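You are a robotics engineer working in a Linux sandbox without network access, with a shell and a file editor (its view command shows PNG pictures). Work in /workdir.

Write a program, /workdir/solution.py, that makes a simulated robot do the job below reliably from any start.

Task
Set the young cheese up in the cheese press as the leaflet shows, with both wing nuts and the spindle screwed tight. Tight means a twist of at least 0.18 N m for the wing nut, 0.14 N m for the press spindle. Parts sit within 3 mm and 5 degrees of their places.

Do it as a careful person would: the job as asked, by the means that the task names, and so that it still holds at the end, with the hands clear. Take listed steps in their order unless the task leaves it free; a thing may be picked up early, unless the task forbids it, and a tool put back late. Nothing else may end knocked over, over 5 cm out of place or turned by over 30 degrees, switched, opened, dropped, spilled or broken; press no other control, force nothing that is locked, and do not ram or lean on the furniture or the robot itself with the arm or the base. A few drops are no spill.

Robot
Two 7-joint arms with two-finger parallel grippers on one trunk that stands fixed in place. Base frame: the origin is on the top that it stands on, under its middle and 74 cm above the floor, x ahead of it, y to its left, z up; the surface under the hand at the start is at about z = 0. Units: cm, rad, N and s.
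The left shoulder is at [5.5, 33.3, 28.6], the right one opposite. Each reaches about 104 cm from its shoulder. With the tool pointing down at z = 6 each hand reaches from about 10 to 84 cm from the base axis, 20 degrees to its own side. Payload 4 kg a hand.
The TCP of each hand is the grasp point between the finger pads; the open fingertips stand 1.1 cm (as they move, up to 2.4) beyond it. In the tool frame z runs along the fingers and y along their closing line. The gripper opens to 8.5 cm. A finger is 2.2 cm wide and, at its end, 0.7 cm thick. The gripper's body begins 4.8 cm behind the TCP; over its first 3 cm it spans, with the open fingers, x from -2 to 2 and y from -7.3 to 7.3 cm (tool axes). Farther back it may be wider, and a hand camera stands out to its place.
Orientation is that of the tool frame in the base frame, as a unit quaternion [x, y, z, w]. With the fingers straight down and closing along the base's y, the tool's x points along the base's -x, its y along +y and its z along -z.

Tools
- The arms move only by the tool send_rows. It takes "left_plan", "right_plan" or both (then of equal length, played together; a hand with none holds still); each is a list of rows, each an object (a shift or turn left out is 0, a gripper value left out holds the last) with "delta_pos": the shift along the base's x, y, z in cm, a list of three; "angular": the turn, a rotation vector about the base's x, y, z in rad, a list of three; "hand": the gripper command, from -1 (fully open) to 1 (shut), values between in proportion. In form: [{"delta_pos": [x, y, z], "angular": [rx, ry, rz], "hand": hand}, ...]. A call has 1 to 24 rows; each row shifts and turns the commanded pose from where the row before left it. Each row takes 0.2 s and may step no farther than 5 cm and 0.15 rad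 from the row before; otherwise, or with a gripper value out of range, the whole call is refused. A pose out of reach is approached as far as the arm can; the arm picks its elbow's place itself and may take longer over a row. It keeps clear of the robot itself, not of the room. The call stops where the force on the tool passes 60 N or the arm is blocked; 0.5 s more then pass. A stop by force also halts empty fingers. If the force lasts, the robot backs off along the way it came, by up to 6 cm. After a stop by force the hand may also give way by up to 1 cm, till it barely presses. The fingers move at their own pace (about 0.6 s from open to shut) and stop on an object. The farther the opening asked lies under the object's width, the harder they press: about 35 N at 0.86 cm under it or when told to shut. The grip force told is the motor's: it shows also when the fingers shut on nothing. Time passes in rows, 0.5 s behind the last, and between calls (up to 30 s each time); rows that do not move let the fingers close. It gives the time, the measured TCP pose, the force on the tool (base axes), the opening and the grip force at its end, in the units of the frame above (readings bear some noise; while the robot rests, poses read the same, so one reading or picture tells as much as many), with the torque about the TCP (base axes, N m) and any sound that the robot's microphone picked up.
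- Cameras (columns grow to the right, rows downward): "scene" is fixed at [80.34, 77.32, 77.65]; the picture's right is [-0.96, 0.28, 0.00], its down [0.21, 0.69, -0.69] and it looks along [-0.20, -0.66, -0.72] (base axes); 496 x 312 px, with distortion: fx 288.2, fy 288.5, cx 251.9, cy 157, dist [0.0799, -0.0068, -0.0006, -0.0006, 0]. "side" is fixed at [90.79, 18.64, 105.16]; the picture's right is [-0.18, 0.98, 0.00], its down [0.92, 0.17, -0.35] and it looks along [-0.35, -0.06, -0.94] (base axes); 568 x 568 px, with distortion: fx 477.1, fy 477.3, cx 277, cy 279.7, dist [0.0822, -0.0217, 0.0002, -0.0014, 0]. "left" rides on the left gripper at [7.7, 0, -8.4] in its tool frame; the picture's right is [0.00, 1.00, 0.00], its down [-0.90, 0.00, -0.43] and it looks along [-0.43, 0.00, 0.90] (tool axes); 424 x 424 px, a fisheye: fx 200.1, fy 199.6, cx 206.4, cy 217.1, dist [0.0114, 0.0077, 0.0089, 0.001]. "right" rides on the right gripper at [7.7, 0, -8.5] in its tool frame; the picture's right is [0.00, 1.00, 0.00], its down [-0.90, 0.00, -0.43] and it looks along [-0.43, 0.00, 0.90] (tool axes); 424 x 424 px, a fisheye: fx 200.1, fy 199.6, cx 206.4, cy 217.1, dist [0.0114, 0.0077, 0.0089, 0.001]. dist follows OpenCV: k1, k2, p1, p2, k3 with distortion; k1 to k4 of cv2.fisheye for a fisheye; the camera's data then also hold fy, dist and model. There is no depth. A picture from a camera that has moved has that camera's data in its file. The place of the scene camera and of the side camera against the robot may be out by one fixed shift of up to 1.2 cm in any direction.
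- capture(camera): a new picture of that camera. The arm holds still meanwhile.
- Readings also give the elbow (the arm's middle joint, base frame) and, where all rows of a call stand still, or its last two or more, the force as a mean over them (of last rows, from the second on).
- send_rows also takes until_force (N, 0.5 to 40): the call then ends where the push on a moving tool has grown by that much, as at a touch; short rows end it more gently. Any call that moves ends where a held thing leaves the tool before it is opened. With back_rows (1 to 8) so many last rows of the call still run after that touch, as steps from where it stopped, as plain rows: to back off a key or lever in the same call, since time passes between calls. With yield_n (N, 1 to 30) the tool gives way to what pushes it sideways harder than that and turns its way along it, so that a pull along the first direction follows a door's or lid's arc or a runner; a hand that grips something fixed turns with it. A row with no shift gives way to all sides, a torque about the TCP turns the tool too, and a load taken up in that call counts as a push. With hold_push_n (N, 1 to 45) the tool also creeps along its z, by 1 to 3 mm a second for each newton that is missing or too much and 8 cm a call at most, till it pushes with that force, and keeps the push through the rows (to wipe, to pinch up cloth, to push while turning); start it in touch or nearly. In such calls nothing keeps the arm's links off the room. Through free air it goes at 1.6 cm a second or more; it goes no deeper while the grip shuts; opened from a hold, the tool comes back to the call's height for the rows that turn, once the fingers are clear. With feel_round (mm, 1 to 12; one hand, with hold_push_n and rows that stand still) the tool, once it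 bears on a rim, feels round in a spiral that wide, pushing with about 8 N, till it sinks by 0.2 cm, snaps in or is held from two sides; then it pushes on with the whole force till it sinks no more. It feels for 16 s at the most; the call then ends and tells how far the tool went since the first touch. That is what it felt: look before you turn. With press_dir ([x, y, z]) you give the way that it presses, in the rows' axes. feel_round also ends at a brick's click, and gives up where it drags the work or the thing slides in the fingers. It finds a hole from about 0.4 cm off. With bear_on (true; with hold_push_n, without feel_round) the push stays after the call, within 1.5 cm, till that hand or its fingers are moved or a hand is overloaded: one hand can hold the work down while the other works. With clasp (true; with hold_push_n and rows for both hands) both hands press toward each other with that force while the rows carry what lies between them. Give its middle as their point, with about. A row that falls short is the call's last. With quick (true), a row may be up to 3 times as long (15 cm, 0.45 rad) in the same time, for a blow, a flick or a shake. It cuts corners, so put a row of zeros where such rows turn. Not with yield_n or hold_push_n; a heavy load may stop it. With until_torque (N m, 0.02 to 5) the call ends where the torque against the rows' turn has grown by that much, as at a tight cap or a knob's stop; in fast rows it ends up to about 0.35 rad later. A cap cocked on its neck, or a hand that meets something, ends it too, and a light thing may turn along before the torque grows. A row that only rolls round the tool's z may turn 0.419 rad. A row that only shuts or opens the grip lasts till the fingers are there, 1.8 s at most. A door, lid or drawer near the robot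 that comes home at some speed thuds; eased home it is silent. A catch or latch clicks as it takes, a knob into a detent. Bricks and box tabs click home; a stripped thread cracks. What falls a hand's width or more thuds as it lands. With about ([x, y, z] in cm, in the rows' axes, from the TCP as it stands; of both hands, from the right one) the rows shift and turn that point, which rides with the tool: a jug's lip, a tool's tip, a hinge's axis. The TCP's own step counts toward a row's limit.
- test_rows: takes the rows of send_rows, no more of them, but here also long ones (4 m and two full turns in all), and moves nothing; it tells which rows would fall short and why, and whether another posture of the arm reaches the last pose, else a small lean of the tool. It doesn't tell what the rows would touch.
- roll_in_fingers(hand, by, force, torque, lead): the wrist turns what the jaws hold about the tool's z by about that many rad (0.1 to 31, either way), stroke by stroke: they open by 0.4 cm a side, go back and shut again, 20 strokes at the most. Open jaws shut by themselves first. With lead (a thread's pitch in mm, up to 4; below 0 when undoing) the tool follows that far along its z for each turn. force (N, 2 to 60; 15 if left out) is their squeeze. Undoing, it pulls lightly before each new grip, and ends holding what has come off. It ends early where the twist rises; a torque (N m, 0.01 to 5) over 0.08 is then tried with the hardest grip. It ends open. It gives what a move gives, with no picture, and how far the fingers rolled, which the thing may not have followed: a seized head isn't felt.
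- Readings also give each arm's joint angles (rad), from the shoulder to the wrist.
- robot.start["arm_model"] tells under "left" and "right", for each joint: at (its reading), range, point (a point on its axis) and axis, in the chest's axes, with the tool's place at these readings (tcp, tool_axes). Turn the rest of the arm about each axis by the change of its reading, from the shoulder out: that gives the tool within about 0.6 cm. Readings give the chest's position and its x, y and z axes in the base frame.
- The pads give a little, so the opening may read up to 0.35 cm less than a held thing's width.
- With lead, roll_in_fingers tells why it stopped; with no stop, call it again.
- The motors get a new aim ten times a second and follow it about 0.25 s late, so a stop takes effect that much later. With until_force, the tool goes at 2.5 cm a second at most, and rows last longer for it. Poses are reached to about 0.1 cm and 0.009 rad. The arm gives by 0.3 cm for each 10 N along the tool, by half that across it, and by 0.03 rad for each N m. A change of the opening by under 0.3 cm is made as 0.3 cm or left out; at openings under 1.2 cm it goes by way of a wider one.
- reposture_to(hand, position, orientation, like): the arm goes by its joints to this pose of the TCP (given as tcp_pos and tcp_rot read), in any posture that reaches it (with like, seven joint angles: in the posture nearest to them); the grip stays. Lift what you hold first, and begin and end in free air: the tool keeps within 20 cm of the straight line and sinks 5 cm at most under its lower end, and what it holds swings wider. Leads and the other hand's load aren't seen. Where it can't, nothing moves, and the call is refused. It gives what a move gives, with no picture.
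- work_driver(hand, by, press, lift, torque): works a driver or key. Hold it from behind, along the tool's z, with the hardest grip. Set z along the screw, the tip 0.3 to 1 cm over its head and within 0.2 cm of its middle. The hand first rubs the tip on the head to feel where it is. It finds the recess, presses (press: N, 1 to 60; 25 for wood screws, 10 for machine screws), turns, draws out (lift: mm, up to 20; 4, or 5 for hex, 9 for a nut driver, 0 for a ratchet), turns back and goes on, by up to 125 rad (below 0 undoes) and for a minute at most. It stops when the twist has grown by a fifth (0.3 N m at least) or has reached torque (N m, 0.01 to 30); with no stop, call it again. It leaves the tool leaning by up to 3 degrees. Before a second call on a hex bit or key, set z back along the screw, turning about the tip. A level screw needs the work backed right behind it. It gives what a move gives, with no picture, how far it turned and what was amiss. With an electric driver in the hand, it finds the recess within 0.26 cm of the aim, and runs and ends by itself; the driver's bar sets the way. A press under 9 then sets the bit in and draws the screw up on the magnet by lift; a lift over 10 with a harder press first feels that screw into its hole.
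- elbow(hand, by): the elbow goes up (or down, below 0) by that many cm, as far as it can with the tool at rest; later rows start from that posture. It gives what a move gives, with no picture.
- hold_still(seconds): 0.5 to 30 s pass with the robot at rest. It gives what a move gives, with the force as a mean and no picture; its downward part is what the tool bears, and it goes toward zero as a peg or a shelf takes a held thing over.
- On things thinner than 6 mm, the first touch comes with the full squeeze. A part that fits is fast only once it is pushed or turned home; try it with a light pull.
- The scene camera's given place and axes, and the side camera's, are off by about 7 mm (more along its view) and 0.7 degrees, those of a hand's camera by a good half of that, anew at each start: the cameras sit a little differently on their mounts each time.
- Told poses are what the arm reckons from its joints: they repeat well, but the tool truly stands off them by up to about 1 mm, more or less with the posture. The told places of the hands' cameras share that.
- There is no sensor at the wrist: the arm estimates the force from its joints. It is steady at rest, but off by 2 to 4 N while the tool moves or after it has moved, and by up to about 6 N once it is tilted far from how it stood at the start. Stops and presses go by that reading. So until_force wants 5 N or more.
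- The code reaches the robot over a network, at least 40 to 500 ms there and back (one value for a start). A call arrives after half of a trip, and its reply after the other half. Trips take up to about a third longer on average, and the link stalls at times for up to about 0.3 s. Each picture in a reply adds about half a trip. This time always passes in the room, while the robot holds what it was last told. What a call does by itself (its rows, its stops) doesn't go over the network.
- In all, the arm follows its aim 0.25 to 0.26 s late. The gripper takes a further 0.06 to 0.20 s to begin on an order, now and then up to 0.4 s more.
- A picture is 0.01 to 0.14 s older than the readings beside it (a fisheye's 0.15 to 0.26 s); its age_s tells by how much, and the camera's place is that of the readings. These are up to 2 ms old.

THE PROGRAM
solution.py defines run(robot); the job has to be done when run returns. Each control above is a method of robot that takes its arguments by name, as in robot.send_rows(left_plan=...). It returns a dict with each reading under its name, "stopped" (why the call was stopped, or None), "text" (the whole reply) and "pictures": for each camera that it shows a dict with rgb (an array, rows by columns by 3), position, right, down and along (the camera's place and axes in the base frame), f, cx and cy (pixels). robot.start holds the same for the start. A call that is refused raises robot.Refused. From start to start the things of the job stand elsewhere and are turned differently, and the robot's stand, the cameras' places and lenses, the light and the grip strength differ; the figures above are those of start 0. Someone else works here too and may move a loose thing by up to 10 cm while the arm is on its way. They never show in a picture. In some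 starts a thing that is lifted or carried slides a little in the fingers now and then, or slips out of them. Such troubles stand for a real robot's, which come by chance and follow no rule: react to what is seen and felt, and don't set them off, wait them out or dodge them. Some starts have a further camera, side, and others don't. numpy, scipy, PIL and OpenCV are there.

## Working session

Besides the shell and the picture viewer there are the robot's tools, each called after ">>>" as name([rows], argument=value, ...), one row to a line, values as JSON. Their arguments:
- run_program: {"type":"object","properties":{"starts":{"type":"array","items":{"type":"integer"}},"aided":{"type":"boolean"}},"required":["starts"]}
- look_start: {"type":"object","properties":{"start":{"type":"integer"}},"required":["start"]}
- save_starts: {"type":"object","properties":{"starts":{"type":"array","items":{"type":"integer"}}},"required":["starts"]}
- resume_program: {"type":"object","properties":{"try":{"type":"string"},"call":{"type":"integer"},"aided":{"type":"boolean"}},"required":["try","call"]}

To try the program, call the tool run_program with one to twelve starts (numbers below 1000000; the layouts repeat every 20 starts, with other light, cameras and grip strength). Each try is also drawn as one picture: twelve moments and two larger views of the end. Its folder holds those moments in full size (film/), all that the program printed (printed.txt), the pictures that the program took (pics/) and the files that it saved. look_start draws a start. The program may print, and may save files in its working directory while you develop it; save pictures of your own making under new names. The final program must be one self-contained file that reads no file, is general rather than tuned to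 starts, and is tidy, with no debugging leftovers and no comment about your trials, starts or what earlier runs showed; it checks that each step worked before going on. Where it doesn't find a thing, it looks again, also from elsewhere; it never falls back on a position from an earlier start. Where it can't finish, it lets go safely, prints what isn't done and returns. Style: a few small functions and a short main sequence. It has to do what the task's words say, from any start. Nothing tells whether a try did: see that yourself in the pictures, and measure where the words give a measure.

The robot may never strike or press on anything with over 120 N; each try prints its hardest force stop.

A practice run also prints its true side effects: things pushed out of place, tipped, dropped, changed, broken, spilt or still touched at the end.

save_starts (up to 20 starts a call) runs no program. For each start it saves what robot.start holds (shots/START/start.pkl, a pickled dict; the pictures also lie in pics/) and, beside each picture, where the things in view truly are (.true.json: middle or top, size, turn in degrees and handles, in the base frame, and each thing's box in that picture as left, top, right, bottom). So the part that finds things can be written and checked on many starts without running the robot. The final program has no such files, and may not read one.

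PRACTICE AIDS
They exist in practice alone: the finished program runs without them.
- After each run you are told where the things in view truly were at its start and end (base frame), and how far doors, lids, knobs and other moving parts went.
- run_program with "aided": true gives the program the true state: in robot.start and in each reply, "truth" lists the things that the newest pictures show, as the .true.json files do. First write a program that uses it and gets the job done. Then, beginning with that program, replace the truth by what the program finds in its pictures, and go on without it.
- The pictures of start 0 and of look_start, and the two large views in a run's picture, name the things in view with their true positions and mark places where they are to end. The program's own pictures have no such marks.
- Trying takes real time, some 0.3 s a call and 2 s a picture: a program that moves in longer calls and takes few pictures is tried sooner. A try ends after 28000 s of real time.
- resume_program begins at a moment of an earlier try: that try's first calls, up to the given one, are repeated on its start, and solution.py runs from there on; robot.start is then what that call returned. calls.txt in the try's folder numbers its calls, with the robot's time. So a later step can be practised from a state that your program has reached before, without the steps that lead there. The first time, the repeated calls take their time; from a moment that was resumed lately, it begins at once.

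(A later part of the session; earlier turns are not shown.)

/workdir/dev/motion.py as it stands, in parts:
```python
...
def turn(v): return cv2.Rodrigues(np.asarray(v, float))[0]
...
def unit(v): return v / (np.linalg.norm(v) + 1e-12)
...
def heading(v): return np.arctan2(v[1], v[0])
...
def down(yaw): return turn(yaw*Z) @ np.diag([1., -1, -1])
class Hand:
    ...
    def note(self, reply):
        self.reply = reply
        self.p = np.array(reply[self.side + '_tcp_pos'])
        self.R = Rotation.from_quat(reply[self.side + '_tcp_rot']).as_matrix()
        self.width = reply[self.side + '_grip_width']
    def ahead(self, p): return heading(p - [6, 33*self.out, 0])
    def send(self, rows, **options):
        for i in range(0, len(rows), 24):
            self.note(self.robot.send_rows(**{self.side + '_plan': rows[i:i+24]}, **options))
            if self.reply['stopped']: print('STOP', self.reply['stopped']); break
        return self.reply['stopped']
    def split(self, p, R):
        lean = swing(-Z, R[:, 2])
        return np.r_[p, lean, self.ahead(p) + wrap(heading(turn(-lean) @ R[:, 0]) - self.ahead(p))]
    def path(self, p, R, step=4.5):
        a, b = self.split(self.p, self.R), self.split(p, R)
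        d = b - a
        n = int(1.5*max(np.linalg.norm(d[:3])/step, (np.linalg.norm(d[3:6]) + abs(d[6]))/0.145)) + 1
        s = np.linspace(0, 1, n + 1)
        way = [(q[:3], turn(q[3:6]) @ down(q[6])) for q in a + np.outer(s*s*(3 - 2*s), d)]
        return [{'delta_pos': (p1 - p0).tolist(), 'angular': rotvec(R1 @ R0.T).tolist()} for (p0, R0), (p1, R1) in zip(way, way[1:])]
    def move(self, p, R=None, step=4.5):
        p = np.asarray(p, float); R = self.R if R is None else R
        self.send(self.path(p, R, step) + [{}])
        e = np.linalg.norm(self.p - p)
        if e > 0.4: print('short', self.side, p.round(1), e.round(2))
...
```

View /workdir/tmp/a.png

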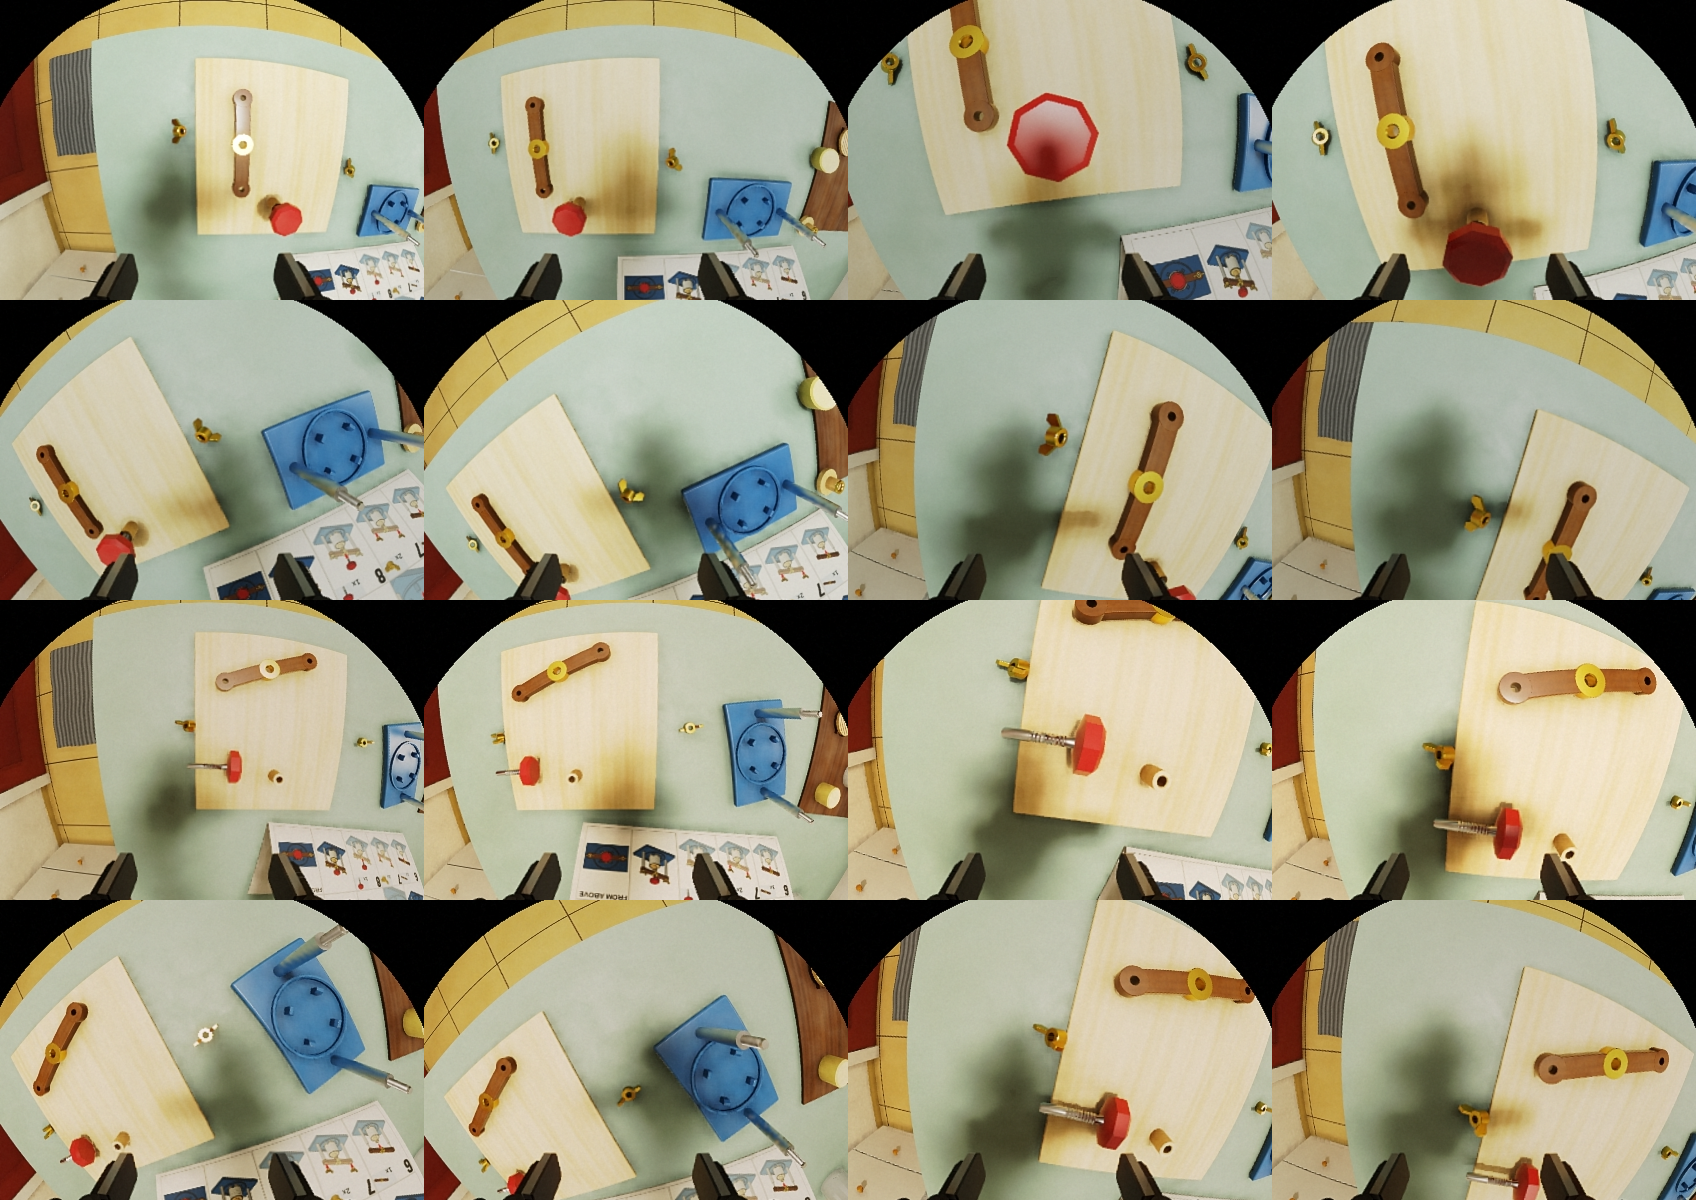

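```bash
cd /workdir && cat > dev/e9.py <<'E'
def tip(w): return 1.15 + np.sqrt(5.715**2 - (w/2-0.5)**2) - 4.31
def frame(z, x):
    z = unit(z); y = unit(np.cross(z, x)); return np.stack([np.cross(y, z), y, z], 1)
def run(robot):
    A, B = Hand(robot, 'left'), Hand(robot, 'right')
    r = robot.hold_still(seconds=0.5); A.note(r); B.note(r)
    def tr(*names):
        T = robot.capture(camera='side')['truth']
        out = [t for t in T if t['name'] in names]
        print('  T', [(t['name'][-7:], t['centre'], t['yaw'], t['tilt']) for t in out]); return out
    def grip(h, w): h.send([{'hand': float(np.clip(1-w/4.25,-1,1))}, {}]); print('grip', w, h.width, h.reply[h.side+'_finger_force'])
    def say(h, tag=''):
        k = h.reply; print(tag, 't', k['t'], h.p, 'yaw %.2f'%heading(h.R[:,0]), 'F', k[h.side+'_force'], 'T', k[h.side+'_wrist_torque'][2], h.width, k['stopped'] or '')
    P = np.array([44.3,12.87,0])
    t = tr('press spindle')[0]; c = np.array(t['centre']); a = turn(np.radians(t['yaw'])*Z) @ -X
    base = c - 3.85*a
    R = frame(-Z, a); g = base + 4.0*a + Z*(tip(0.9)-1.0)
    A.move(g+Z*22, R); grip(A, 3); A.move(g+Z*3, R); A.move(g, R); grip(A, 0); A.move(g+Z*22)
    held_p, held_a = A.R.T @ (base + Z*22 - A.p), A.R.T @ a
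    H = np.array([52, 25, 22.])
    RA = frame([0,-1,-1], [0,-1,1]); A.move(H, RA); print(A.reply['left_joint angles'])
    a = A.R @ held_a; base = A.p + A.R @ held_p
    RB = frame(-a, X); g = base + a*(5.9+tip(4.6))
    B.move(B.p+Z*10); grip(B, 7); B.move(g+a*10+Z*3, RB); B.move(g+a*4, RB); robot.capture(camera='right'); robot.capture(camera='left'); B.move(g, RB, 1); print(B.reply['right_joint angles'])
    robot.capture(camera='scene'); tr('press spindle'); grip(B, 0); say(B); grip(A, 3); A.move(A.p - 8*A.R[:,2]); robot.capture(camera='right')
    A.move([46,40,30], down(0))
    off = 5.9+tip(4.6); R = down(B.ahead(P)+1.5)
    B.move(B.p+Z*5); B.move(P+Z*(off+18), R); B.move(P+Z*(off+14.5), R); tr('press spindle', 'crossbar', 'wooden follower', 'young cheese'); robot.capture(camera='right')
    B.send(B.path(P+Z*(off+9), R, 0.5), until_force=6); say(B, 'down'); tr('press spindle')
    for k in range(3):
        if k: B.send([{'hand':-0.5},{}]+[{'angular':[0,0,np.pi/8]}]*8+[{},{'hand':1},{},{},{}])
        B.send([{'angular':[0,0,-np.pi/16]}]*16, hold_push_n=4, until_torque=0.3); say(B, k); tr('press spindle','wooden follower')
E
cat dev/motion.py dev/e9.py > solution.py
```

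```text
(no output)
```

>>> resume_program(try="runs/011_start0", call=218, aided=true)

```text
start 0: the program ran to its end; ended at 522 s after 41 calls; force stops 1, the hardest at 60 N; side effects: none; picture: runs/013_start0/film.png
truly, at the start (base frame, cm): cheese press middle [44.3, 12.9, 7.5], turned -97.0 degrees; draining disc middle [60.3, -13.8, 2.0], turned 86.0 degrees; cheese mould middle [69.7, -11.5, 3.3], turned -109.0 degrees; young cheese middle [48.6, -9.5, 3.0], turned -32.0 degrees; wooden follower middle [40.5, -23.0, 2.8], turned 67.0 degrees; crossbar middle [61.4, 37.6, 1.6], turned -86.0 degrees; press spindle middle [47.5, 46.1, 3.3], turned -72.0 degrees; wing nut middle [52.9, 29.5, 1.9], turned 43.0 degrees; wing nut middle [58.3, 52.0, 1.9], turned -108.0 degrees; mould parts board middle [52.4, -19.3, 0.8], turned 86.0 degrees; spindle parts board middle [52.1, 39.6, 1.9], turned 87.0 degrees; cheese press leaflet middle [24.8, 7.6, 13.3], turned 92.0 degrees
truly, at the end (base frame, cm): cheese press middle [43.2, 23.9, 8.0], turned -127.0 degrees; draining disc middle [43.3, 24.2, 2.7], turned 89.0 degrees; cheese mould middle [43.2, 24.1, 5.9], turned -104.0 degrees; wooden follower middle [43.2, 23.9, 9.4], turned 77.0 degrees; crossbar middle [43.1, 23.7, 13.4], turned -127.0 degrees; press spindle middle [45.8, 47.8, 2.3], turned -138.0 degrees; wing nut middle [47.2, 29.2, 15.7], turned 46.0 degrees; wing nut middle [58.4, 52.1, 1.9], turned -108.0 degrees; cheese press leaflet middle [24.1, 7.5, 13.3], turned 93.0 degrees; spindle parts board middle [52.2, 39.9, 1.9], turned 86.0 degrees; mould parts board middle [52.4, -19.3, 0.8], turned 86.0 degrees
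  T [('spindle', [46.5, 45.8, 3.1], -162.0, 90)]
STOP stopped in row 6 (left hand): the held thing left the tool; the commanded pose is now the measured one
short left [46.6 45.8 26.7] 10.7
grip 3 3.0 0.0
STOP stopped in row 2 (left hand): the force on the tool passed its limit at 60 N (the readings are from after the stop); the commanded pose is now the measured one
short left [46.6 45.8  4.7] 0.46
grip 0 0.0 28.3
[0.065, 0.637, 0.559, 1.662, -0.997, 1.506, 2.419]
grip 7 7.03 0.0
[0.4, 0.768, -0.386, 1.312, -0.581, 0.686, -0.241]
  T [('spindle', [45.8, 47.8, 2.3], -138.0, 73)]
grip 0 0.0 28.2
 t 463.5 [52.  20.8 23.7] yaw -0.00 F [-1.2, -1.5, 2.9] T -0.12 0.0 
grip 3 3.0 0.0
  T [('ollower', [43.8, 24.8, 9.4], 86.0, 3), ('rossbar', [43.8, 24.5, 13.5], -118.0, 3), ('spindle', [45.8, 47.8, 2.3], -138.0, 73)]
down t 490.5 [44.26 12.93 17.13] yaw 2.38 F [0.2, -0.5, 1.1] T 0.09 0.0 
  T [('spindle', [45.8, 47.8, 2.3], -138.0, 73)]
0 t 496.3 [44.27 12.85 13.8 ] yaw -0.77 F [-1.2, 1.1, -0.5] T 0.07 0.0 
  T [('ollower', [43.8, 24.8, 9.4], 86.0, 3), ('spindle', [45.8, 47.8, 2.3], -138.0, 73)]
1 t 508.6 [44.28 12.89 10.15] yaw -0.76 F [-1.7, -0.1, -0.1] T 0.2 0.0 
  T [('ollower', [43.8, 24.8, 9.4], 86.0, 3), ('spindle', [45.8, 47.8, 2.3], -138.0, 73)]
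2 t 521.0 [44.3  12.86  7.45] yaw -0.77 F [-2.4, 1.3, 0.5] T 0.04 0.0 
  T [('ollower', [43.2, 23.9, 9.4], 77.0, 3), ('spindle', [45.8, 47.8, 2.3], -138.0, 73)]
```

```bash
cd /workdir && sed -i "s/a = turn(np.radians(t\['yaw'\])\*Z) @ -X/a = turn(np.radians(-72)*Z) @ -X/; s/    P = np.array(\[44.3,12.87,0\])/    P = np.array(tr('cheese press')[0]['centre'])*[1,1,0]; say(A); say(B); tr('crossbar')/" dev/e9.py && cat dev/motion.py dev/e9.py > solution.py; tail -8 runs/008_start0/calls.txt; sed -n 160,166p runs/008_start0/calls.txt
```

```text
157 218.3 s capture
158 218.7 s capture
159 220.5 s send_rows
160 222.4 s send_rows
161 223.4 s send_rows
162 224.4 s send_rows
163 224.7 s capture
164 225.1 s capture
160 222.4 s send_rows
161 223.4 s send_rows
162 224.4 s send_rows
163 224.7 s capture
164 225.1 s capture
```

>>> resume_program(try="runs/008_start0", call=164, aided=true)

```text
start 0: the program ran to its end; ended at 329 s after 44 calls; force stops 0; side effects: press spindle is still touched; picture: runs/014_start0/film.png
truly, at the start (base frame, cm): cheese press middle [44.3, 12.9, 7.5], turned -97.0 degrees; draining disc middle [60.3, -13.8, 2.0], turned 86.0 degrees; cheese mould middle [69.7, -11.5, 3.3], turned -109.0 degrees; young cheese middle [48.6, -9.5, 3.0], turned -32.0 degrees; wooden follower middle [40.5, -23.0, 2.8], turned 67.0 degrees; crossbar middle [61.4, 37.6, 1.6], turned -86.0 degrees; press spindle middle [47.5, 46.1, 3.3], turned -72.0 degrees; wing nut middle [52.9, 29.5, 1.9], turned 43.0 degrees; wing nut middle [58.3, 52.0, 1.9], turned -108.0 degrees; mould parts board middle [52.4, -19.3, 0.8], turned 86.0 degrees; spindle parts board middle [52.1, 39.6, 1.9], turned 87.0 degrees; cheese press leaflet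 middle [24.8, 7.6, 13.3], turned 92.0 degrees
truly, at the end (base frame, cm): cheese press middle [44.3, 12.9, 7.5], turned -97.0 degrees; cheese mould middle [44.3, 12.9, 5.4], turned -71.0 degrees; wooden follower middle [44.3, 12.8, 8.9], turned 106.0 degrees; crossbar middle [44.3, 12.9, 13.0], turned -97.0 degrees; press spindle middle [44.3, 12.9, 15.0], turned 23.0 degrees; wing nut middle [52.9, 29.5, 1.9], turned 43.0 degrees; wing nut middle [58.3, 52.0, 1.9], turned -108.0 degrees; cheese press leaflet middle [24.8, 7.6, 13.3], turned 92.0 degrees; spindle parts board middle [52.1, 39.6, 1.9], turned 87.0 degrees; mould parts board middle [52.4, -19.3, 0.8], turned 86.0 degrees
  T [('e press', [44.3, 12.9, 7.5], -97.0, 0)]
 t 226.6 [44.34 12.91 24.03] yaw -1.68 F [0.2, -0.3, -0.5] T 0.0 5.03 
 t 226.6 [ 47.96 -29.9   26.  ] yaw 0.01 F [-1.2, 1.5, -1.5] T 0.11 3.15 
  T [('rossbar', [44.3, 13.0, 13.0], -96.0, 0)]
  T [('spindle', [46.5, 45.8, 3.1], -162.0, 90)]
grip 3 3.03 0.0
grip 0 0.93 34.7
[-0.677, 0.686, -0.616, 1.635, -0.452, 1.096, 1.967]
grip 7 7.03 0.0
[0.4, 0.768, -0.386, 1.312, -0.579, 0.686, -0.239]
  T [('spindle', [52.0, 24.0, 20.8], 60.0, 45)]
grip 0 4.62 34.4
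 t 273.1 [52.   20.9  23.74] yaw 0.01 F [-3.0, -0.5, 4.4] T -0.06 4.62 
grip 3 3.0 0.1
  T [('ollower', [44.3, 12.8, 8.9], 106.0, 0), ('rossbar', [44.3, 13.0, 13.0], -96.0, 0), ('spindle', [44.3, 12.8, 18.3], -156.0, 1)]
STOP stopped in row 12 (right hand): the force on the tool changed by as much as was asked; the commanded pose now lies on the row's line, as far along as the tool got
down t 298.5 [44.35 12.93 19.53] yaw 2.38 F [-0.1, 0.4, 0.0] T 0.05 4.62 stopped in row 12 (right hand): the force on the tool changed by as much as was asked; the commanded pose now lies on the row's line, as far along as the tool got
  T [('spindle', [44.3, 12.9, 15.2], -156.0, 0)]
0 t 304.6 [44.29 12.98 19.45] yaw -0.77 F [-1.3, 0.0, 3.1] T 0.22 4.62 
  T [('ollower', [44.3, 12.8, 8.9], 106.0, 0), ('spindle', [44.3, 12.9, 15.1], 24.0, 0)]
1 t 316.2 [44.32 12.94 19.2 ] yaw -0.76 F [-1.7, 0.3, 4.7] T 0.07 4.59 
  T [('ollower', [44.3, 12.8, 8.9], 106.0, 0), ('spindle', [44.3, 12.9, 15.0], -156.0, 0)]
2 t 328.4 [44.3  12.95 18.89] yaw -0.77 F [-2.9, -1.3, 1.3] T 0.17 4.59 
  T [('ollower', [44.3, 12.8, 8.9], 106.0, 0), ('spindle', [44.3, 12.9, 15.0], 23.0, 0)]
```

```bash
cd /workdir
cat > dev/e10.py <<'E'
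def tip(w): return 1.15 + np.sqrt(5.715**2 - (w/2-0.5)**2) - 4.31
def frame(z, x):
    z = unit(z); y = unit(np.cross(z, x)); return np.stack([np.cross(y, z), y, z], 1)
def run(robot):
    A, B = Hand(robot, 'left'), Hand(robot, 'right')
    r = robot.hold_still(seconds=0.5); A.note(r); B.note(r)
    def tr(*names):
        T = robot.capture(camera='side')['truth']
        out = [t for t in T if t['name'] in names]
        print('  T', [(t['name'][-7:], t['centre'], t['yaw'], t['tilt']) for t in out]); return out
    def grip(h, w): h.send([{'hand': float(np.clip(1-w/4.25,-1,1))}, {}])
    def say(h, tag=''):
        k = h.reply; print(tag, 'z %.2f'%h.p[2], 'yaw %.2f'%heading(h.R[:,0]), k[h.side+'_force'], k[h.side+'_wrist_torque'][2], h.width, 'STOP' if k['stopped'] else '')
    def screw(h, lead, wide, n):
        for k in range(n):
            if k: h.send([{'hand':1-wide/4.25},{}]+[{'angular':[0,0,np.pi/8]}]*8+[{},{'hand':1},{}])
            t0 = h.reply[h.side+'_wrist_torque'][2]
            rows = [{'angular':[0,0,-np.pi/16], 'delta_pos':[0,0,-lead/32]}]*16
            h.note(robot.send_rows(**{h.side+'_plan': rows}, until_torque=0.3, **({} if k else {'hold_push_n':4}))); 
            if k%4==0 or h.reply['stopped']: say(h, '%d %.2f'%(k,t0))
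            if h.reply['stopped']: return True
    P = np.array([44.3,12.87,0]); ax = turn(np.radians(-96.5)*Z)[:,0]
    for n, yaw, s in (([52.9,29.46,0.8], 43, -7), ([58.3,52.0,0.8], 72, 7)):
        n = np.array(n); S = P + s*ax; R = down(np.radians(yaw)); off = 0.3+tip(1.8)
        A.move(np.r_[n[:2],24], R); grip(A, 4); A.move(n+Z*8, R); A.move(n+Z*off, R); grip(A, 0); A.move(n+Z*22)
        R = down(A.ahead(S)+1.5); A.move(S+Z*22, R); A.move(S+Z*(15.4+off), R)
        if A.width < 1: return
        A.send(A.path(S+Z*(13.6+off), R, 0.3), until_force=6); say(A,'down')
        screw(A, 0.125, 4.9, 18)
        for k in range(3): A.send([{'angular':[0,0,-0.03]}]); say(A)
        grip(A, 4); A.move(A.p+Z*8); tr('wing nut', 'cheese press')
    t = tr('press spindle')[0]; c = np.array(t['centre']); a = turn(np.radians(-72)*Z) @ -X
    base = c - 3.85*a
    R = frame(-Z, a); g = base + 4.0*a + Z*(tip(0.9)-1.0)
    A.move(g+Z*22, R); grip(A, 3); A.move(g+Z*3, R); A.move(g, R); grip(A, 0); A.move(g+Z*22)
    held_p, held_a = A.R.T @ (base + Z*22 - A.p), A.R.T @ a
    H = np.array([52, 25, 22.])
    RA = frame([0,-1,-1], [0,-1,1]); A.move(H, RA)
    a = A.R @ held_a; base = A.p + A.R @ held_p
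    RB = frame(-a, X); g = base + a*(5.9+tip(4.6))
    B.move(B.p+Z*10); grip(B, 7); B.move(g+a*10+Z*3, RB); B.move(g+a*4, RB); B.move(g, RB, 1)
    grip(B, 0); say(B); grip(A, 3); A.move(A.p - 8*A.R[:,2])
    A.move([46,40,30], down(0))
    off = 5.9+tip(4.6); R = down(B.ahead(P)+1.5)
    B.move(B.p+Z*5); B.move(P+Z*(off+18), R); B.move(P+Z*(off+14.5), R)
    B.send(B.path(P+Z*(off+9), R, 0.5), until_force=6); say(B, 'down'); tr('press spindle')
    B.send([{'angular':[0,0,-np.pi/16]}]*16, hold_push_n=4); say(B)
    for k in range(22):
        B.send([{'hand':-0.5},{}]+[{'angular':[0,0,np.pi/8]}]*8+[{},{'hand':1},{}]); t0 = B.reply['right_wrist_torque'][2]
        B.send([{'angular':[0,0,-np.pi/16], 'delta_pos':[0,0,-.125/32]}]*16, until_torque=0.3); say(B, '%d %.2f'%(k,t0))
        if k%4==3 or B.reply['stopped']: t = tr('press spindle','cheese press','wooden follower')
        if B.reply['stopped']: break
    for k in range(6): B.send([{'angular':[0,0,-0.05]}]); say(B)
    grip(B, 7); B.move(B.p+Z*8); tr('press spindle','cheese press','wooden follower')
E
cat dev/motion.py dev/e10.py | sed "s/print('STOP', self.reply\['stopped'\])/print('STOP', self.reply['stopped'][25:70])/" > solution.py
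```

```text
(no output)
```

>>> resume_program(try="runs/008_start0", call=164, aided=true)

```text
start 0: the program ran to its end; ended at 729 s after 142 calls; force stops 0; side effects: none; picture: runs/015_start0/film.png
truly, at the start (base frame, cm): cheese press middle [44.3, 12.9, 7.5], turned -97.0 degrees; draining disc middle [60.3, -13.8, 2.0], turned 86.0 degrees; cheese mould middle [69.7, -11.5, 3.3], turned -109.0 degrees; young cheese middle [48.6, -9.5, 3.0], turned -32.0 degrees; wooden follower middle [40.5, -23.0, 2.8], turned 67.0 degrees; crossbar middle [61.4, 37.6, 1.6], turned -86.0 degrees; press spindle middle [47.5, 46.1, 3.3], turned -72.0 degrees; wing nut middle [52.9, 29.5, 1.9], turned 43.0 degrees; wing nut middle [58.3, 52.0, 1.9], turned -108.0 degrees; mould parts board middle [52.4, -19.3, 0.8], turned 86.0 degrees; spindle parts board middle [52.1, 39.6, 1.9], turned 87.0 degrees; cheese press leaflet middle [24.8, 7.6, 13.3], turned 92.0 degrees
truly, at the end (base frame, cm): cheese press middle [44.3, 12.9, 7.5], turned -97.0 degrees; cheese mould middle [44.4, 12.9, 5.4], turned -71.0 degrees; wooden follower middle [44.3, 12.8, 8.9], turned 106.0 degrees; crossbar middle [44.4, 12.9, 13.0], turned -97.0 degrees; press spindle middle [44.4, 12.9, 14.3], turned -156.0 degrees; wing nut middle [45.1, 19.9, 14.8], turned 48.0 degrees; wing nut middle [43.5, 6.0, 14.9], turned -148.0 degrees; cheese press leaflet middle [24.8, 7.6, 13.3], turned 92.0 degrees; spindle parts board middle [52.1, 39.6, 1.9], turned 87.0 degrees; mould parts board middle [52.4, -19.3, 0.8], turned 86.0 degrees
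0.54 0.44 
  T [('e press', [44.3, 12.9, 7.5], -97.0, 0), ('ing nut', [45.1, 19.9, 14.8], 47.0, 0), ('ing nut', [58.3, 52.0, 1.9], -108.0, 0)]
STOP nd): the force on the tool changed by as much
down z 17.38 yaw 0.88 [-0.1, 0.7, 2.9] 0.05 1.78 STOP
0 0.05 z 17.32 yaw -2.27 [-1.9, 2.7, 3.5] 0.05 1.78 
4 0.04 z 17.13 yaw -2.27 [0.5, 2.4, 1.1] -0.04 1.66 
8 -0.07 z 17.18 yaw -2.27 [-0.7, 2.2, 0.1] -0.02 1.66 
12 -0.21 z 17.55 yaw 0.62 [0.2, 0.3, -1.1] -0.27 0.41 STOP
 z 17.55 yaw 0.60 [0.0, -0.4, -0.4] 0.2 0.41 
 z 17.55 yaw 0.58 [-1.0, -0.2, -1.0] 0.21 0.41 
 z 17.55 yaw 0.55 [-1.3, -0.8, -0.6] 0.26 0.44 
  T [('e press', [44.3, 12.9, 7.5], -97.0, 0), ('ing nut', [45.1, 19.9, 14.8], 47.0, 0), ('ing nut', [43.5, 6.0, 14.9], -148.0, 0)]
  T [('spindle', [46.5, 45.8, 3.1], -162.0, 90)]
 z 23.83 yaw 0.01 [-0.3, -1.6, 3.2] 0.15 4.62 
STOP hand): the force on the tool changed by as mu
down z 19.55 yaw 2.38 [-1.1, -2.0, -0.4] 0.1 4.62 STOP
  T [('spindle', [44.4, 12.9, 15.2], -156.0, 0)]
 z 19.49 yaw -0.77 [0.6, 1.4, 3.5] 0.06 4.62 
0 0.13 z 19.17 yaw -0.77 [-1.5, 1.0, -1.5] 0.11 4.59 
1 0.07 z 19.20 yaw -0.77 [-2.1, 1.9, 0.4] 0.14 4.59 
2 0.15 z 19.11 yaw -0.77 [-0.9, 2.8, 0.1] 0.19 4.59 
3 0.09 z 19.19 yaw -0.77 [-1.0, 2.0, -0.3] 0.2 4.62 
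  T [('e press', [44.3, 12.9, 7.5], -97.0, 0), ('ollower', [44.3, 12.8, 8.9], 106.0, 0), ('spindle', [44.4, 12.9, 14.8], 23.0, 0)]
4 0.11 z 19.21 yaw -0.76 [0.5, 5.1, -0.1] 0.07 4.62 
5 0.18 z 19.13 yaw -0.76 [-0.4, 2.5, 1.3] 0.15 4.62 
6 0.02 z 19.15 yaw -0.76 [-2.7, 2.2, 0.1] 0.12 4.59 
7 0.18 z 19.12 yaw -0.77 [-1.8, 2.9, 1.1] 0.09 4.62 
  T [('e press', [44.3, 12.9, 7.5], -97.0, 0), ('ollower', [44.3, 12.8, 8.9], 106.0, 0), ('spindle', [44.4, 12.9, 14.5], 23.0, 0)]
8 0.14 z 19.14 yaw -0.77 [-1.5, 1.2, -0.6] 0.18 4.62 
9 0.12 z 19.19 yaw -0.77 [-0.7, 2.0, -1.3] 0.04 4.62 
STOP hand): the torque grew by the amount asked; t
10 0.01 z 19.15 yaw -0.46 [-1.9, -1.1, -0.2] -0.07 4.62 STOP
  T [('e press', [44.3, 12.9, 7.5], -97.0, 0), ('ollower', [44.3, 12.8, 8.9], 106.0, 0), ('spindle', [44.4, 12.9, 14.3], -139.0, 0)]
 z 19.15 yaw -0.50 [-1.1, -2.0, -0.7] 0.18 4.62 
 z 19.14 yaw -0.55 [-0.4, -2.0, 0.6] 0.21 4.62 
 z 19.14 yaw -0.60 [0.1, -0.6, 0.3] 0.29 4.62 
 z 19.14 yaw -0.64 [0.6, -1.3, -0.2] 0.4 4.62 
 z 19.14 yaw -0.70 [-0.3, -1.6, -0.1] 0.35 4.62 
 z 19.14 yaw -0.75 [-0.9, -0.5, 0.5] 0.35 4.62 
  T [('e press', [44.3, 12.9, 7.5], -97.0, 0), ('ollower', [44.3, 12.8, 8.9], 106.0, 0), ('spindle', [44.4, 12.9, 14.3], -156.0, 0)]
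```

```bash
cd /workdir && head -16 runs/015_start0/printed.txt; tail -14 runs/015_start0/calls.txt
```

```text
STOP nd): the force on the tool changed by as much
down z 17.43 yaw 1.17 [0.4, 0.3, 2.4] 0.06 1.81 STOP
0 0.06 z 17.37 yaw -1.97 [-0.5, 2.5, 2.0] 0.01 1.81 
4 -0.02 z 17.37 yaw -1.97 [1.7, 0.2, 0.0] 0.0 1.81 
8 -0.03 z 17.23 yaw -1.97 [1.8, 2.6, 0.7] -0.03 1.81 
12 -0.10 z 17.42 yaw 0.87 [-0.9, 0.7, 0.3] -0.32 0.41 STOP
 z 17.42 yaw 0.86 [-0.1, -0.4, 0.1] 0.09 0.41 
 z 17.42 yaw 0.84 [0.8, -0.3, -0.1] 0.49 0.44 
 z 17.42 yaw 0.81 [1.6, 0.4, -0.5] 0.54 0.44 
  T [('e press', [44.3, 12.9, 7.5], -97.0, 0), ('ing nut', [45.1, 19.9, 14.8], 47.0, 0), ('ing nut', [58.3, 52.0, 1.9], -108.0, 0)]
STOP nd): the force on the tool changed by as much
down z 17.38 yaw 0.88 [-0.1, 0.7, 2.9] 0.05 1.78 STOP
0 0.05 z 17.32 yaw -2.27 [-1.9, 2.7, 3.5] 0.05 1.78 
4 0.04 z 17.13 yaw -2.27 [0.5, 2.4, 1.1] -0.04 1.66 
8 -0.07 z 17.18 yaw -2.27 [-0.7, 2.2, 0.1] -0.02 1.66 
12 -0.21 z 17.55 yaw 0.62 [0.2, 0.3, -1.1] -0.27 0.41 STOP
293 701.9 s send_rows
294 705.9 s send_rows
295 712.6 s send_rows
296 718.6 s send_rows
297 718.9 s capture
298 720.0 s send_rows
299 721.0 s send_rows
300 722.1 s send_rows
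301 723.1 s send_rows
302 724.1 s send_rows
303 725.2 s send_rows
304 726.8 s send_rows
305 728.5 s send_rows
306 728.9 s capture
```

View /workdir/runs/015_start0/film.png

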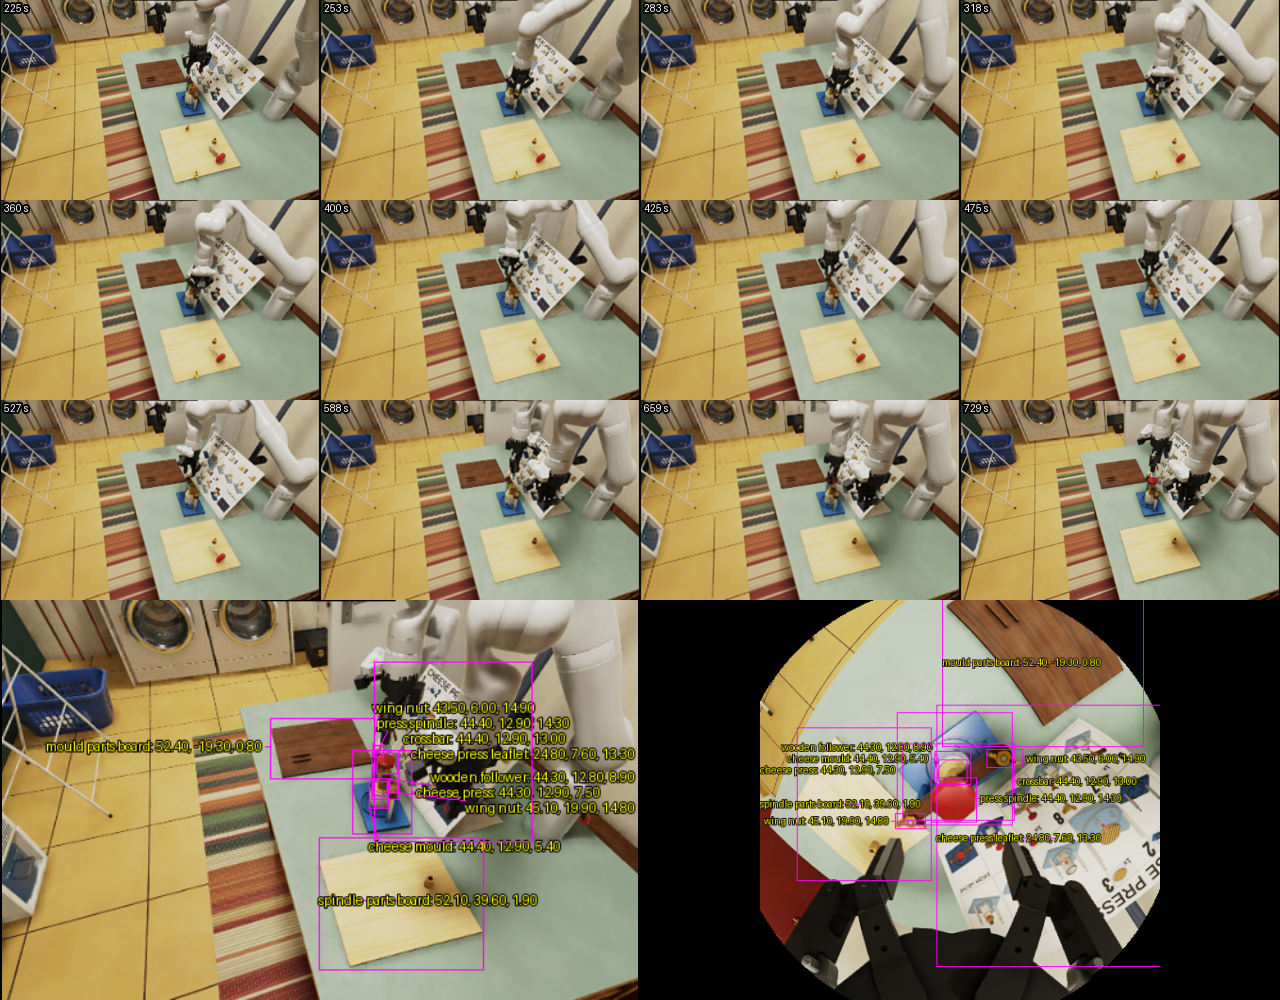

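```bash
cd /workdir && cat > dev/e11.py <<'E'
def run(robot):
    A, B = Hand(robot, 'left'), Hand(robot, 'right')
    r = robot.hold_still(seconds=0.5); A.note(r); B.note(r)
    def tr(*names):
        T = robot.capture(camera='side')['truth']
        return [(t['name'][-5:], t['centre'][2], t['yaw']) for t in T if t['name'] in names]
    def say(h, tag=''):
        k = h.reply; print('yaw %.2f'%heading(h.R[:,0]), k[h.side+'_force'], k[h.side+'_wrist_torque'][2], tag, [l for l in k['text'].split('\n') if 'sound' in l or 'hear' in l] or '')
    for k in range(3): B.note(robot.hold_still(seconds=1)); say(B)
    for k in range(16):
        B.send([{'angular':[0,0,-0.04]}]*2+[{},{}]); say(B, tr('press spindle','cheese press') if k%2 else '')
    B.send([{'hand':-0.5},{},{}]); say(B)
    for k in range(3): B.send([{'angular':[0,0,0.04]}]*2+[{},{}]); say(B)
    for k in range(4): B.send([{'angular':[0,0,-0.04]}]*2+[{},{}]); say(B)
    B.move(B.p+Z*8)
E
cat dev/motion.py dev/e11.py > solution.py
```

```text
(no output)
```

>>> resume_program(try="runs/015_start0", call=303, aided=true)

```text
start 0: the program ran to its end; ended at 776 s after 37 calls; force stops 0; side effects: none; picture: runs/016_start0/film.png
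truly, at the start (base frame, cm): cheese press middle [44.3, 12.9, 7.5], turned -97.0 degrees; draining disc middle [60.3, -13.8, 2.0], turned 86.0 degrees; cheese mould middle [69.7, -11.5, 3.3], turned -109.0 degrees; young cheese middle [48.6, -9.5, 3.0], turned -32.0 degrees; wooden follower middle [40.5, -23.0, 2.8], turned 67.0 degrees; crossbar middle [61.4, 37.6, 1.6], turned -86.0 degrees; press spindle middle [47.5, 46.1, 3.3], turned -72.0 degrees; wing nut middle [52.9, 29.5, 1.9], turned 43.0 degrees; wing nut middle [58.3, 52.0, 1.9], turned -108.0 degrees; mould parts board middle [52.4, -19.3, 0.8], turned 86.0 degrees; spindle parts board middle [52.1, 39.6, 1.9], turned 87.0 degrees; cheese press leaflet middle [24.8, 7.6, 13.3], turned 92.0 degrees
truly, at the end (base frame, cm): cheese press middle [44.3, 12.9, 7.5], turned -97.0 degrees; cheese mould middle [44.3, 12.9, 5.4], turned -71.0 degrees; wooden follower middle [44.3, 12.8, 8.9], turned 106.0 degrees; crossbar middle [44.4, 12.9, 13.0], turned -97.0 degrees; press spindle middle [44.4, 12.9, 14.4], turned 113.0 degrees; wing nut middle [45.1, 19.9, 14.8], turned 48.0 degrees; wing nut middle [43.5, 6.0, 14.9], turned -144.0 degrees; cheese press leaflet middle [24.8, 7.6, 13.3], turned 92.0 degrees; spindle parts board middle [52.1, 39.6, 1.9], turned 87.0 degrees; mould parts board middle [52.4, -19.3, 0.8], turned 86.0 degrees
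yaw -1.07 [1.0, 4.5, 1.1] 0.14  
yaw -1.07 [1.1, 4.4, 1.1] 0.14  
yaw -1.07 [1.0, 4.5, 1.0] 0.13  
yaw -1.14 [-0.4, 2.2, 0.3] 0.2  
yaw -1.22 [0.2, 3.2, -0.5] 0.02 [('press', 7.5, -97.0), ('indle', 14.4, 177.0)] 
yaw -1.31 [1.2, 4.4, -1.6] 0.15  
yaw -1.39 [-0.2, 5.0, -1.5] 0.09 [('press', 7.5, -97.0), ('indle', 14.4, 168.0)] 
yaw -1.47 [1.3, 5.2, -1.2] 0.18  
yaw -1.54 [2.5, 3.5, 0.3] 0.19 [('press', 7.5, -97.0), ('indle', 14.4, 159.0)] 
yaw -1.62 [1.3, 3.3, -0.1] 0.16  
yaw -1.70 [1.2, 3.7, 0.4] 0.21 [('press', 7.5, -97.0), ('indle', 14.4, 150.0)] 
yaw -1.78 [0.9, 4.1, -0.4] 0.22  
yaw -1.86 [0.0, 4.3, -0.1] 0.18 [('press', 7.5, -97.0), ('indle', 14.4, 141.0)] 
yaw -1.94 [0.5, 2.9, -1.5] 0.15  
yaw -2.02 [0.7, 3.6, -1.7] 0.13 [('press', 7.5, -97.0), ('indle', 14.4, 132.0)] 
yaw -2.11 [2.2, 2.4, -1.2] 0.16  
yaw -2.18 [0.9, 4.3, -1.1] 0.16 [('press', 7.5, -97.0), ('indle', 14.4, 122.0)] 
yaw -2.26 [-0.2, 3.8, -0.4] 0.15  
yaw -2.34 [1.1, 3.0, -0.7] 0.17 [('press', 7.5, -97.0), ('indle', 14.4, 113.0)] 
yaw -2.34 [-1.3, 0.9, -1.5] 0.13  
yaw -2.26 [-1.2, 0.9, -1.6] -0.01  
yaw -2.19 [-0.2, 0.3, -1.0] 0.05  
yaw -2.10 [-1.2, -0.6, -0.5] 0.06  
yaw -2.18 [-1.5, -2.0, 0.2] 0.18  
yaw -2.27 [-1.8, 0.1, 0.4] 0.13  
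yaw -2.34 [0.4, -1.4, -0.5] 0.12  
yaw -2.42 [-0.4, -0.5, -0.6] 0.11
```

```bash
cd /workdir && cat > dev/e11.py <<'E'
def run(robot):
    A, B = Hand(robot, 'left'), Hand(robot, 'right')
    r = robot.hold_still(seconds=0.5); A.note(r); B.note(r)
    def tr(*names):
        T = robot.capture(camera='side')['truth']
        return [(t['name'][-5:], t['centre'][2], t['yaw']) for t in T if t['name'] in names]
    def say(h, tag=''):
        k = h.reply; print('yaw %.2f'%heading(h.R[:,0]), k[h.side+'_force'], k[h.side+'_wrist_torque'][2], h.width, tag, [l for l in k['text'].split('\n') if 'sound' in l or 'hear' in l] or '')
    for k in range(4):
        B.send([{'hand':-0.5},{}]+[{'angular':[0,0,np.pi/8]}]*(8 if k else 8)+[{},{'hand':1},{}])
        B.send([{'angular':[0,0,-np.pi/16]}]*16, until_torque=0.3); say(B, tr('press spindle'))
        if B.reply['stopped']: break
    for k in range(14):
        B.send([{'angular':[0,0,-0.04]}]*2+[{},{}]); say(B, tr('press spindle','cheese press') if k%2 else '')
    B.send([{'hand':-0.5},{},{}]); say(B)
    B.move(B.p+Z*8)
E
cat dev/motion.py dev/e11.py > solution.py
```

```text
(no output)
```

>>> resume_program(try="runs/015_start0", call=303, aided=true)

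```text
start 0: the program ran to its end; ended at 767 s after 27 calls; force stops 0; side effects: none; picture: runs/017_start0/film.png
truly, at the start (base frame, cm): cheese press middle [44.3, 12.9, 7.5], turned -97.0 degrees; draining disc middle [60.3, -13.8, 2.0], turned 86.0 degrees; cheese mould middle [69.7, -11.5, 3.3], turned -109.0 degrees; young cheese middle [48.6, -9.5, 3.0], turned -32.0 degrees; wooden follower middle [40.5, -23.0, 2.8], turned 67.0 degrees; crossbar middle [61.4, 37.6, 1.6], turned -86.0 degrees; press spindle middle [47.5, 46.1, 3.3], turned -72.0 degrees; wing nut middle [52.9, 29.5, 1.9], turned 43.0 degrees; wing nut middle [58.3, 52.0, 1.9], turned -108.0 degrees; mould parts board middle [52.4, -19.3, 0.8], turned 86.0 degrees; spindle parts board middle [52.1, 39.6, 1.9], turned 87.0 degrees; cheese press leaflet middle [24.8, 7.6, 13.3], turned 92.0 degrees
truly, at the end (base frame, cm): cheese press middle [44.3, 12.9, 7.5], turned -97.0 degrees; cheese mould middle [44.3, 12.9, 5.4], turned -71.0 degrees; wooden follower middle [44.3, 12.8, 8.9], turned 106.0 degrees; crossbar middle [44.4, 12.9, 13.0], turned -97.0 degrees; press spindle middle [44.4, 12.9, 14.3], turned 24.0 degrees; wing nut middle [45.1, 19.9, 14.8], turned 48.0 degrees; wing nut middle [43.5, 6.0, 14.9], turned -144.0 degrees; cheese press leaflet middle [24.8, 7.6, 13.3], turned 92.0 degrees; spindle parts board middle [52.1, 39.6, 1.9], turned 87.0 degrees; mould parts board middle [52.4, -19.3, 0.8], turned 86.0 degrees
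STOP stopped in row 16 (right hand): the torque grew by the amount asked; the commanded pose is now the measured one
yaw -0.77 [-0.9, -2.2, -0.1] 0.58 4.62 [('indle', 14.3, 24.0)] 
yaw -0.82 [-0.6, 0.6, -1.6] 1.38 4.74  
yaw -0.91 [-0.7, -0.5, 0.1] 1.18 4.85 [('press', 7.5, -97.0), ('indle', 14.3, 24.0)] 
yaw -0.99 [-0.1, 0.3, -1.5] 1.02 4.92  
yaw -1.08 [0.0, 0.4, -1.2] 0.92 4.96 [('press', 7.5, -97.0), ('indle', 14.3, 24.0)] 
yaw -1.16 [-0.1, 1.5, 0.3] 0.73 5.0  
yaw -1.25 [-0.4, 0.5, -0.5] 0.49 4.96 [('press', 7.5, -97.0), ('indle', 14.3, 24.0)] 
yaw -1.33 [-0.2, -0.2, -0.9] 0.43 4.92  
yaw -1.42 [1.8, 0.2, 0.2] 0.33 4.81 [('press', 7.5, -97.0), ('indle', 14.3, 24.0)] 
yaw -1.50 [0.1, 1.2, 0.3] 0.11 4.66  
yaw -1.55 [1.4, 1.8, 0.7] 0.96 4.62 [('press', 7.5, -97.0), ('indle', 14.3, 24.0)] 
yaw -1.62 [3.2, 2.2, 0.6] 1.4 4.77  
yaw -1.71 [1.5, 0.8, -1.2] 1.19 4.88 [('press', 7.5, -97.0), ('indle', 14.3, 24.0)] 
yaw -1.80 [1.3, 2.1, -1.8] 1.01 4.96  
yaw -1.87 [1.4, 0.7, -1.2] 1.0 5.0 [('press', 7.5, -97.0), ('indle', 14.3, 24.0)] 
yaw -1.90 [-1.1, 1.1, -1.5] 0.07 6.36
```

```bash
cd /workdir
tail -2 runs/017_start0/calls.txt; cat > dev/e11.py <<'E'
def run(robot):
    A, B = Hand(robot, 'left'), Hand(robot, 'right')
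    r = robot.hold_still(seconds=0.5); A.note(r); B.note(r)
    def tr(*names):
        T = robot.capture(camera='side')['truth']
        return [t for t in T if t['name'] in names]
    def say(h, tag=''):
        k = h.reply; print('yaw %.2f'%heading(h.R[:,0]), k[h.side+'_force'], k[h.side+'_wrist_torque'][2], h.width, tag, [l for l in k['text'].split('\n') if 'sound' in l or 'hear' in l or 'crack' in l] or '')
    B.move([46,-33,32], down(0))
    t = [t for t in tr('wing nut') if t['centre'][1] > 15][0]; n = np.array(t['centre']); R = down(np.radians(t['yaw']))
    A.move(n+Z*14, R); A.send([{'hand':0.1},{}]); A.move([n[0],n[1],16.6], R); A.send([{'hand':1},{}]); say(A)
    for k in range(16):
        A.send([{'angular':[0,0,-0.02]}]*2+[{},{}]); say(A, [t['yaw'] for t in tr('wing nut','cheese press')] if k%2 else '')
    A.send([{'hand':0},{},{}]); say(A)
    A.move(A.p+Z*8)
E
cat dev/motion.py dev/e11.py > solution.py
```

```text
329 764.4 s send_rows
330 766.7 s send_rows
```

>>> resume_program(try="runs/017_start0", call=330, aided=true)

```text
start 0: the program ran to its end; ended at 814 s after 33 calls; force stops 0; side effects: none; picture: runs/018_start0/film.png
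truly, at the start (base frame, cm): cheese press middle [44.3, 12.9, 7.5], turned -97.0 degrees; draining disc middle [60.3, -13.8, 2.0], turned 86.0 degrees; cheese mould middle [69.7, -11.5, 3.3], turned -109.0 degrees; young cheese middle [48.6, -9.5, 3.0], turned -32.0 degrees; wooden follower middle [40.5, -23.0, 2.8], turned 67.0 degrees; crossbar middle [61.4, 37.6, 1.6], turned -86.0 degrees; press spindle middle [47.5, 46.1, 3.3], turned -72.0 degrees; wing nut middle [52.9, 29.5, 1.9], turned 43.0 degrees; wing nut middle [58.3, 52.0, 1.9], turned -108.0 degrees; mould parts board middle [52.4, -19.3, 0.8], turned 86.0 degrees; spindle parts board middle [52.1, 39.6, 1.9], turned 87.0 degrees; cheese press leaflet middle [24.8, 7.6, 13.3], turned 92.0 degrees
truly, at the end (base frame, cm): cheese press middle [44.3, 12.9, 7.5], turned -97.0 degrees; draining disc middle [44.2, 12.9, 2.2], turned 119.0 degrees; cheese mould middle [44.3, 12.9, 5.4], turned -71.0 degrees; wooden follower middle [44.3, 12.8, 8.9], turned 106.0 degrees; crossbar middle [44.4, 12.9, 13.0], turned -97.0 degrees; press spindle middle [44.4, 12.9, 14.3], turned 24.0 degrees; wing nut middle [45.1, 19.9, 14.8], turned 43.0 degrees; wing nut middle [43.5, 6.0, 14.9], turned -144.0 degrees; cheese press leaflet middle [24.8, 7.6, 13.3], turned 92.0 degrees; spindle parts board middle [52.1, 39.6, 1.9], turned 87.0 degrees; mould parts board middle [52.4, -19.3, 0.8], turned 86.0 degrees; kitchen door lever middle [22.9, -69.4, 28.1], turned to -0.0 degrees (shut 0.0, open 40.0)
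truly, parts that move: kitchen door lever turns from 0 (shut) to 40 (open) degrees: -0 at the start, -0 to -0 on the way, -0 at the end
yaw 0.84 [-1.5, 0.5, 1.6] -0.2 1.81  
yaw 0.80 [-0.9, -0.2, 1.2] 0.06 1.81  
yaw 0.77 [0.0, 2.7, 1.1] 0.0 1.81 [-97.0, 48.0, -144.0] 
yaw 0.72 [-0.5, 0.5, 0.9] 0.0 1.81  
yaw 0.68 [-0.6, -0.1, 0.6] -0.12 1.78 [-97.0, 48.0, -144.0] 
yaw 0.64 [-0.8, -0.1, 1.1] -0.03 1.78  
yaw 0.59 [-0.5, 0.1, 1.5] -0.08 1.78 [-97.0, 48.0, -144.0] 
yaw 0.56 [0.3, 0.0, 1.4] -0.07 1.7  
yaw 0.52 [-0.4, 0.7, 1.3] -0.16 1.7 [-97.0, 48.0, -144.0] 
yaw 0.48 [-1.0, 0.7, 0.7] -0.02 1.66  
yaw 0.45 [-1.7, 1.0, 1.0] 0.07 1.63 [-97.0, 48.0, -144.0] 
yaw 0.40 [-0.2, 0.9, 0.5] 0.12 1.66  
yaw 0.37 [-0.1, 0.9, 1.3] 0.08 1.7 [-97.0, 47.0, -144.0] 
yaw 0.33 [-1.1, -0.8, 1.4] 0.23 1.7  
yaw 0.29 [-0.8, 0.0, 0.9] 0.34 1.7 [-97.0, 47.0, -144.0] 
yaw 0.25 [-0.8, 1.2, 0.5] 0.39 1.78  
yaw 0.21 [-0.8, -0.1, 0.7] 0.32 1.78 [-97.0, 43.0, -144.0] 
yaw 0.20 [0.0, 0.6, 1.3] -0.13 4.25
```

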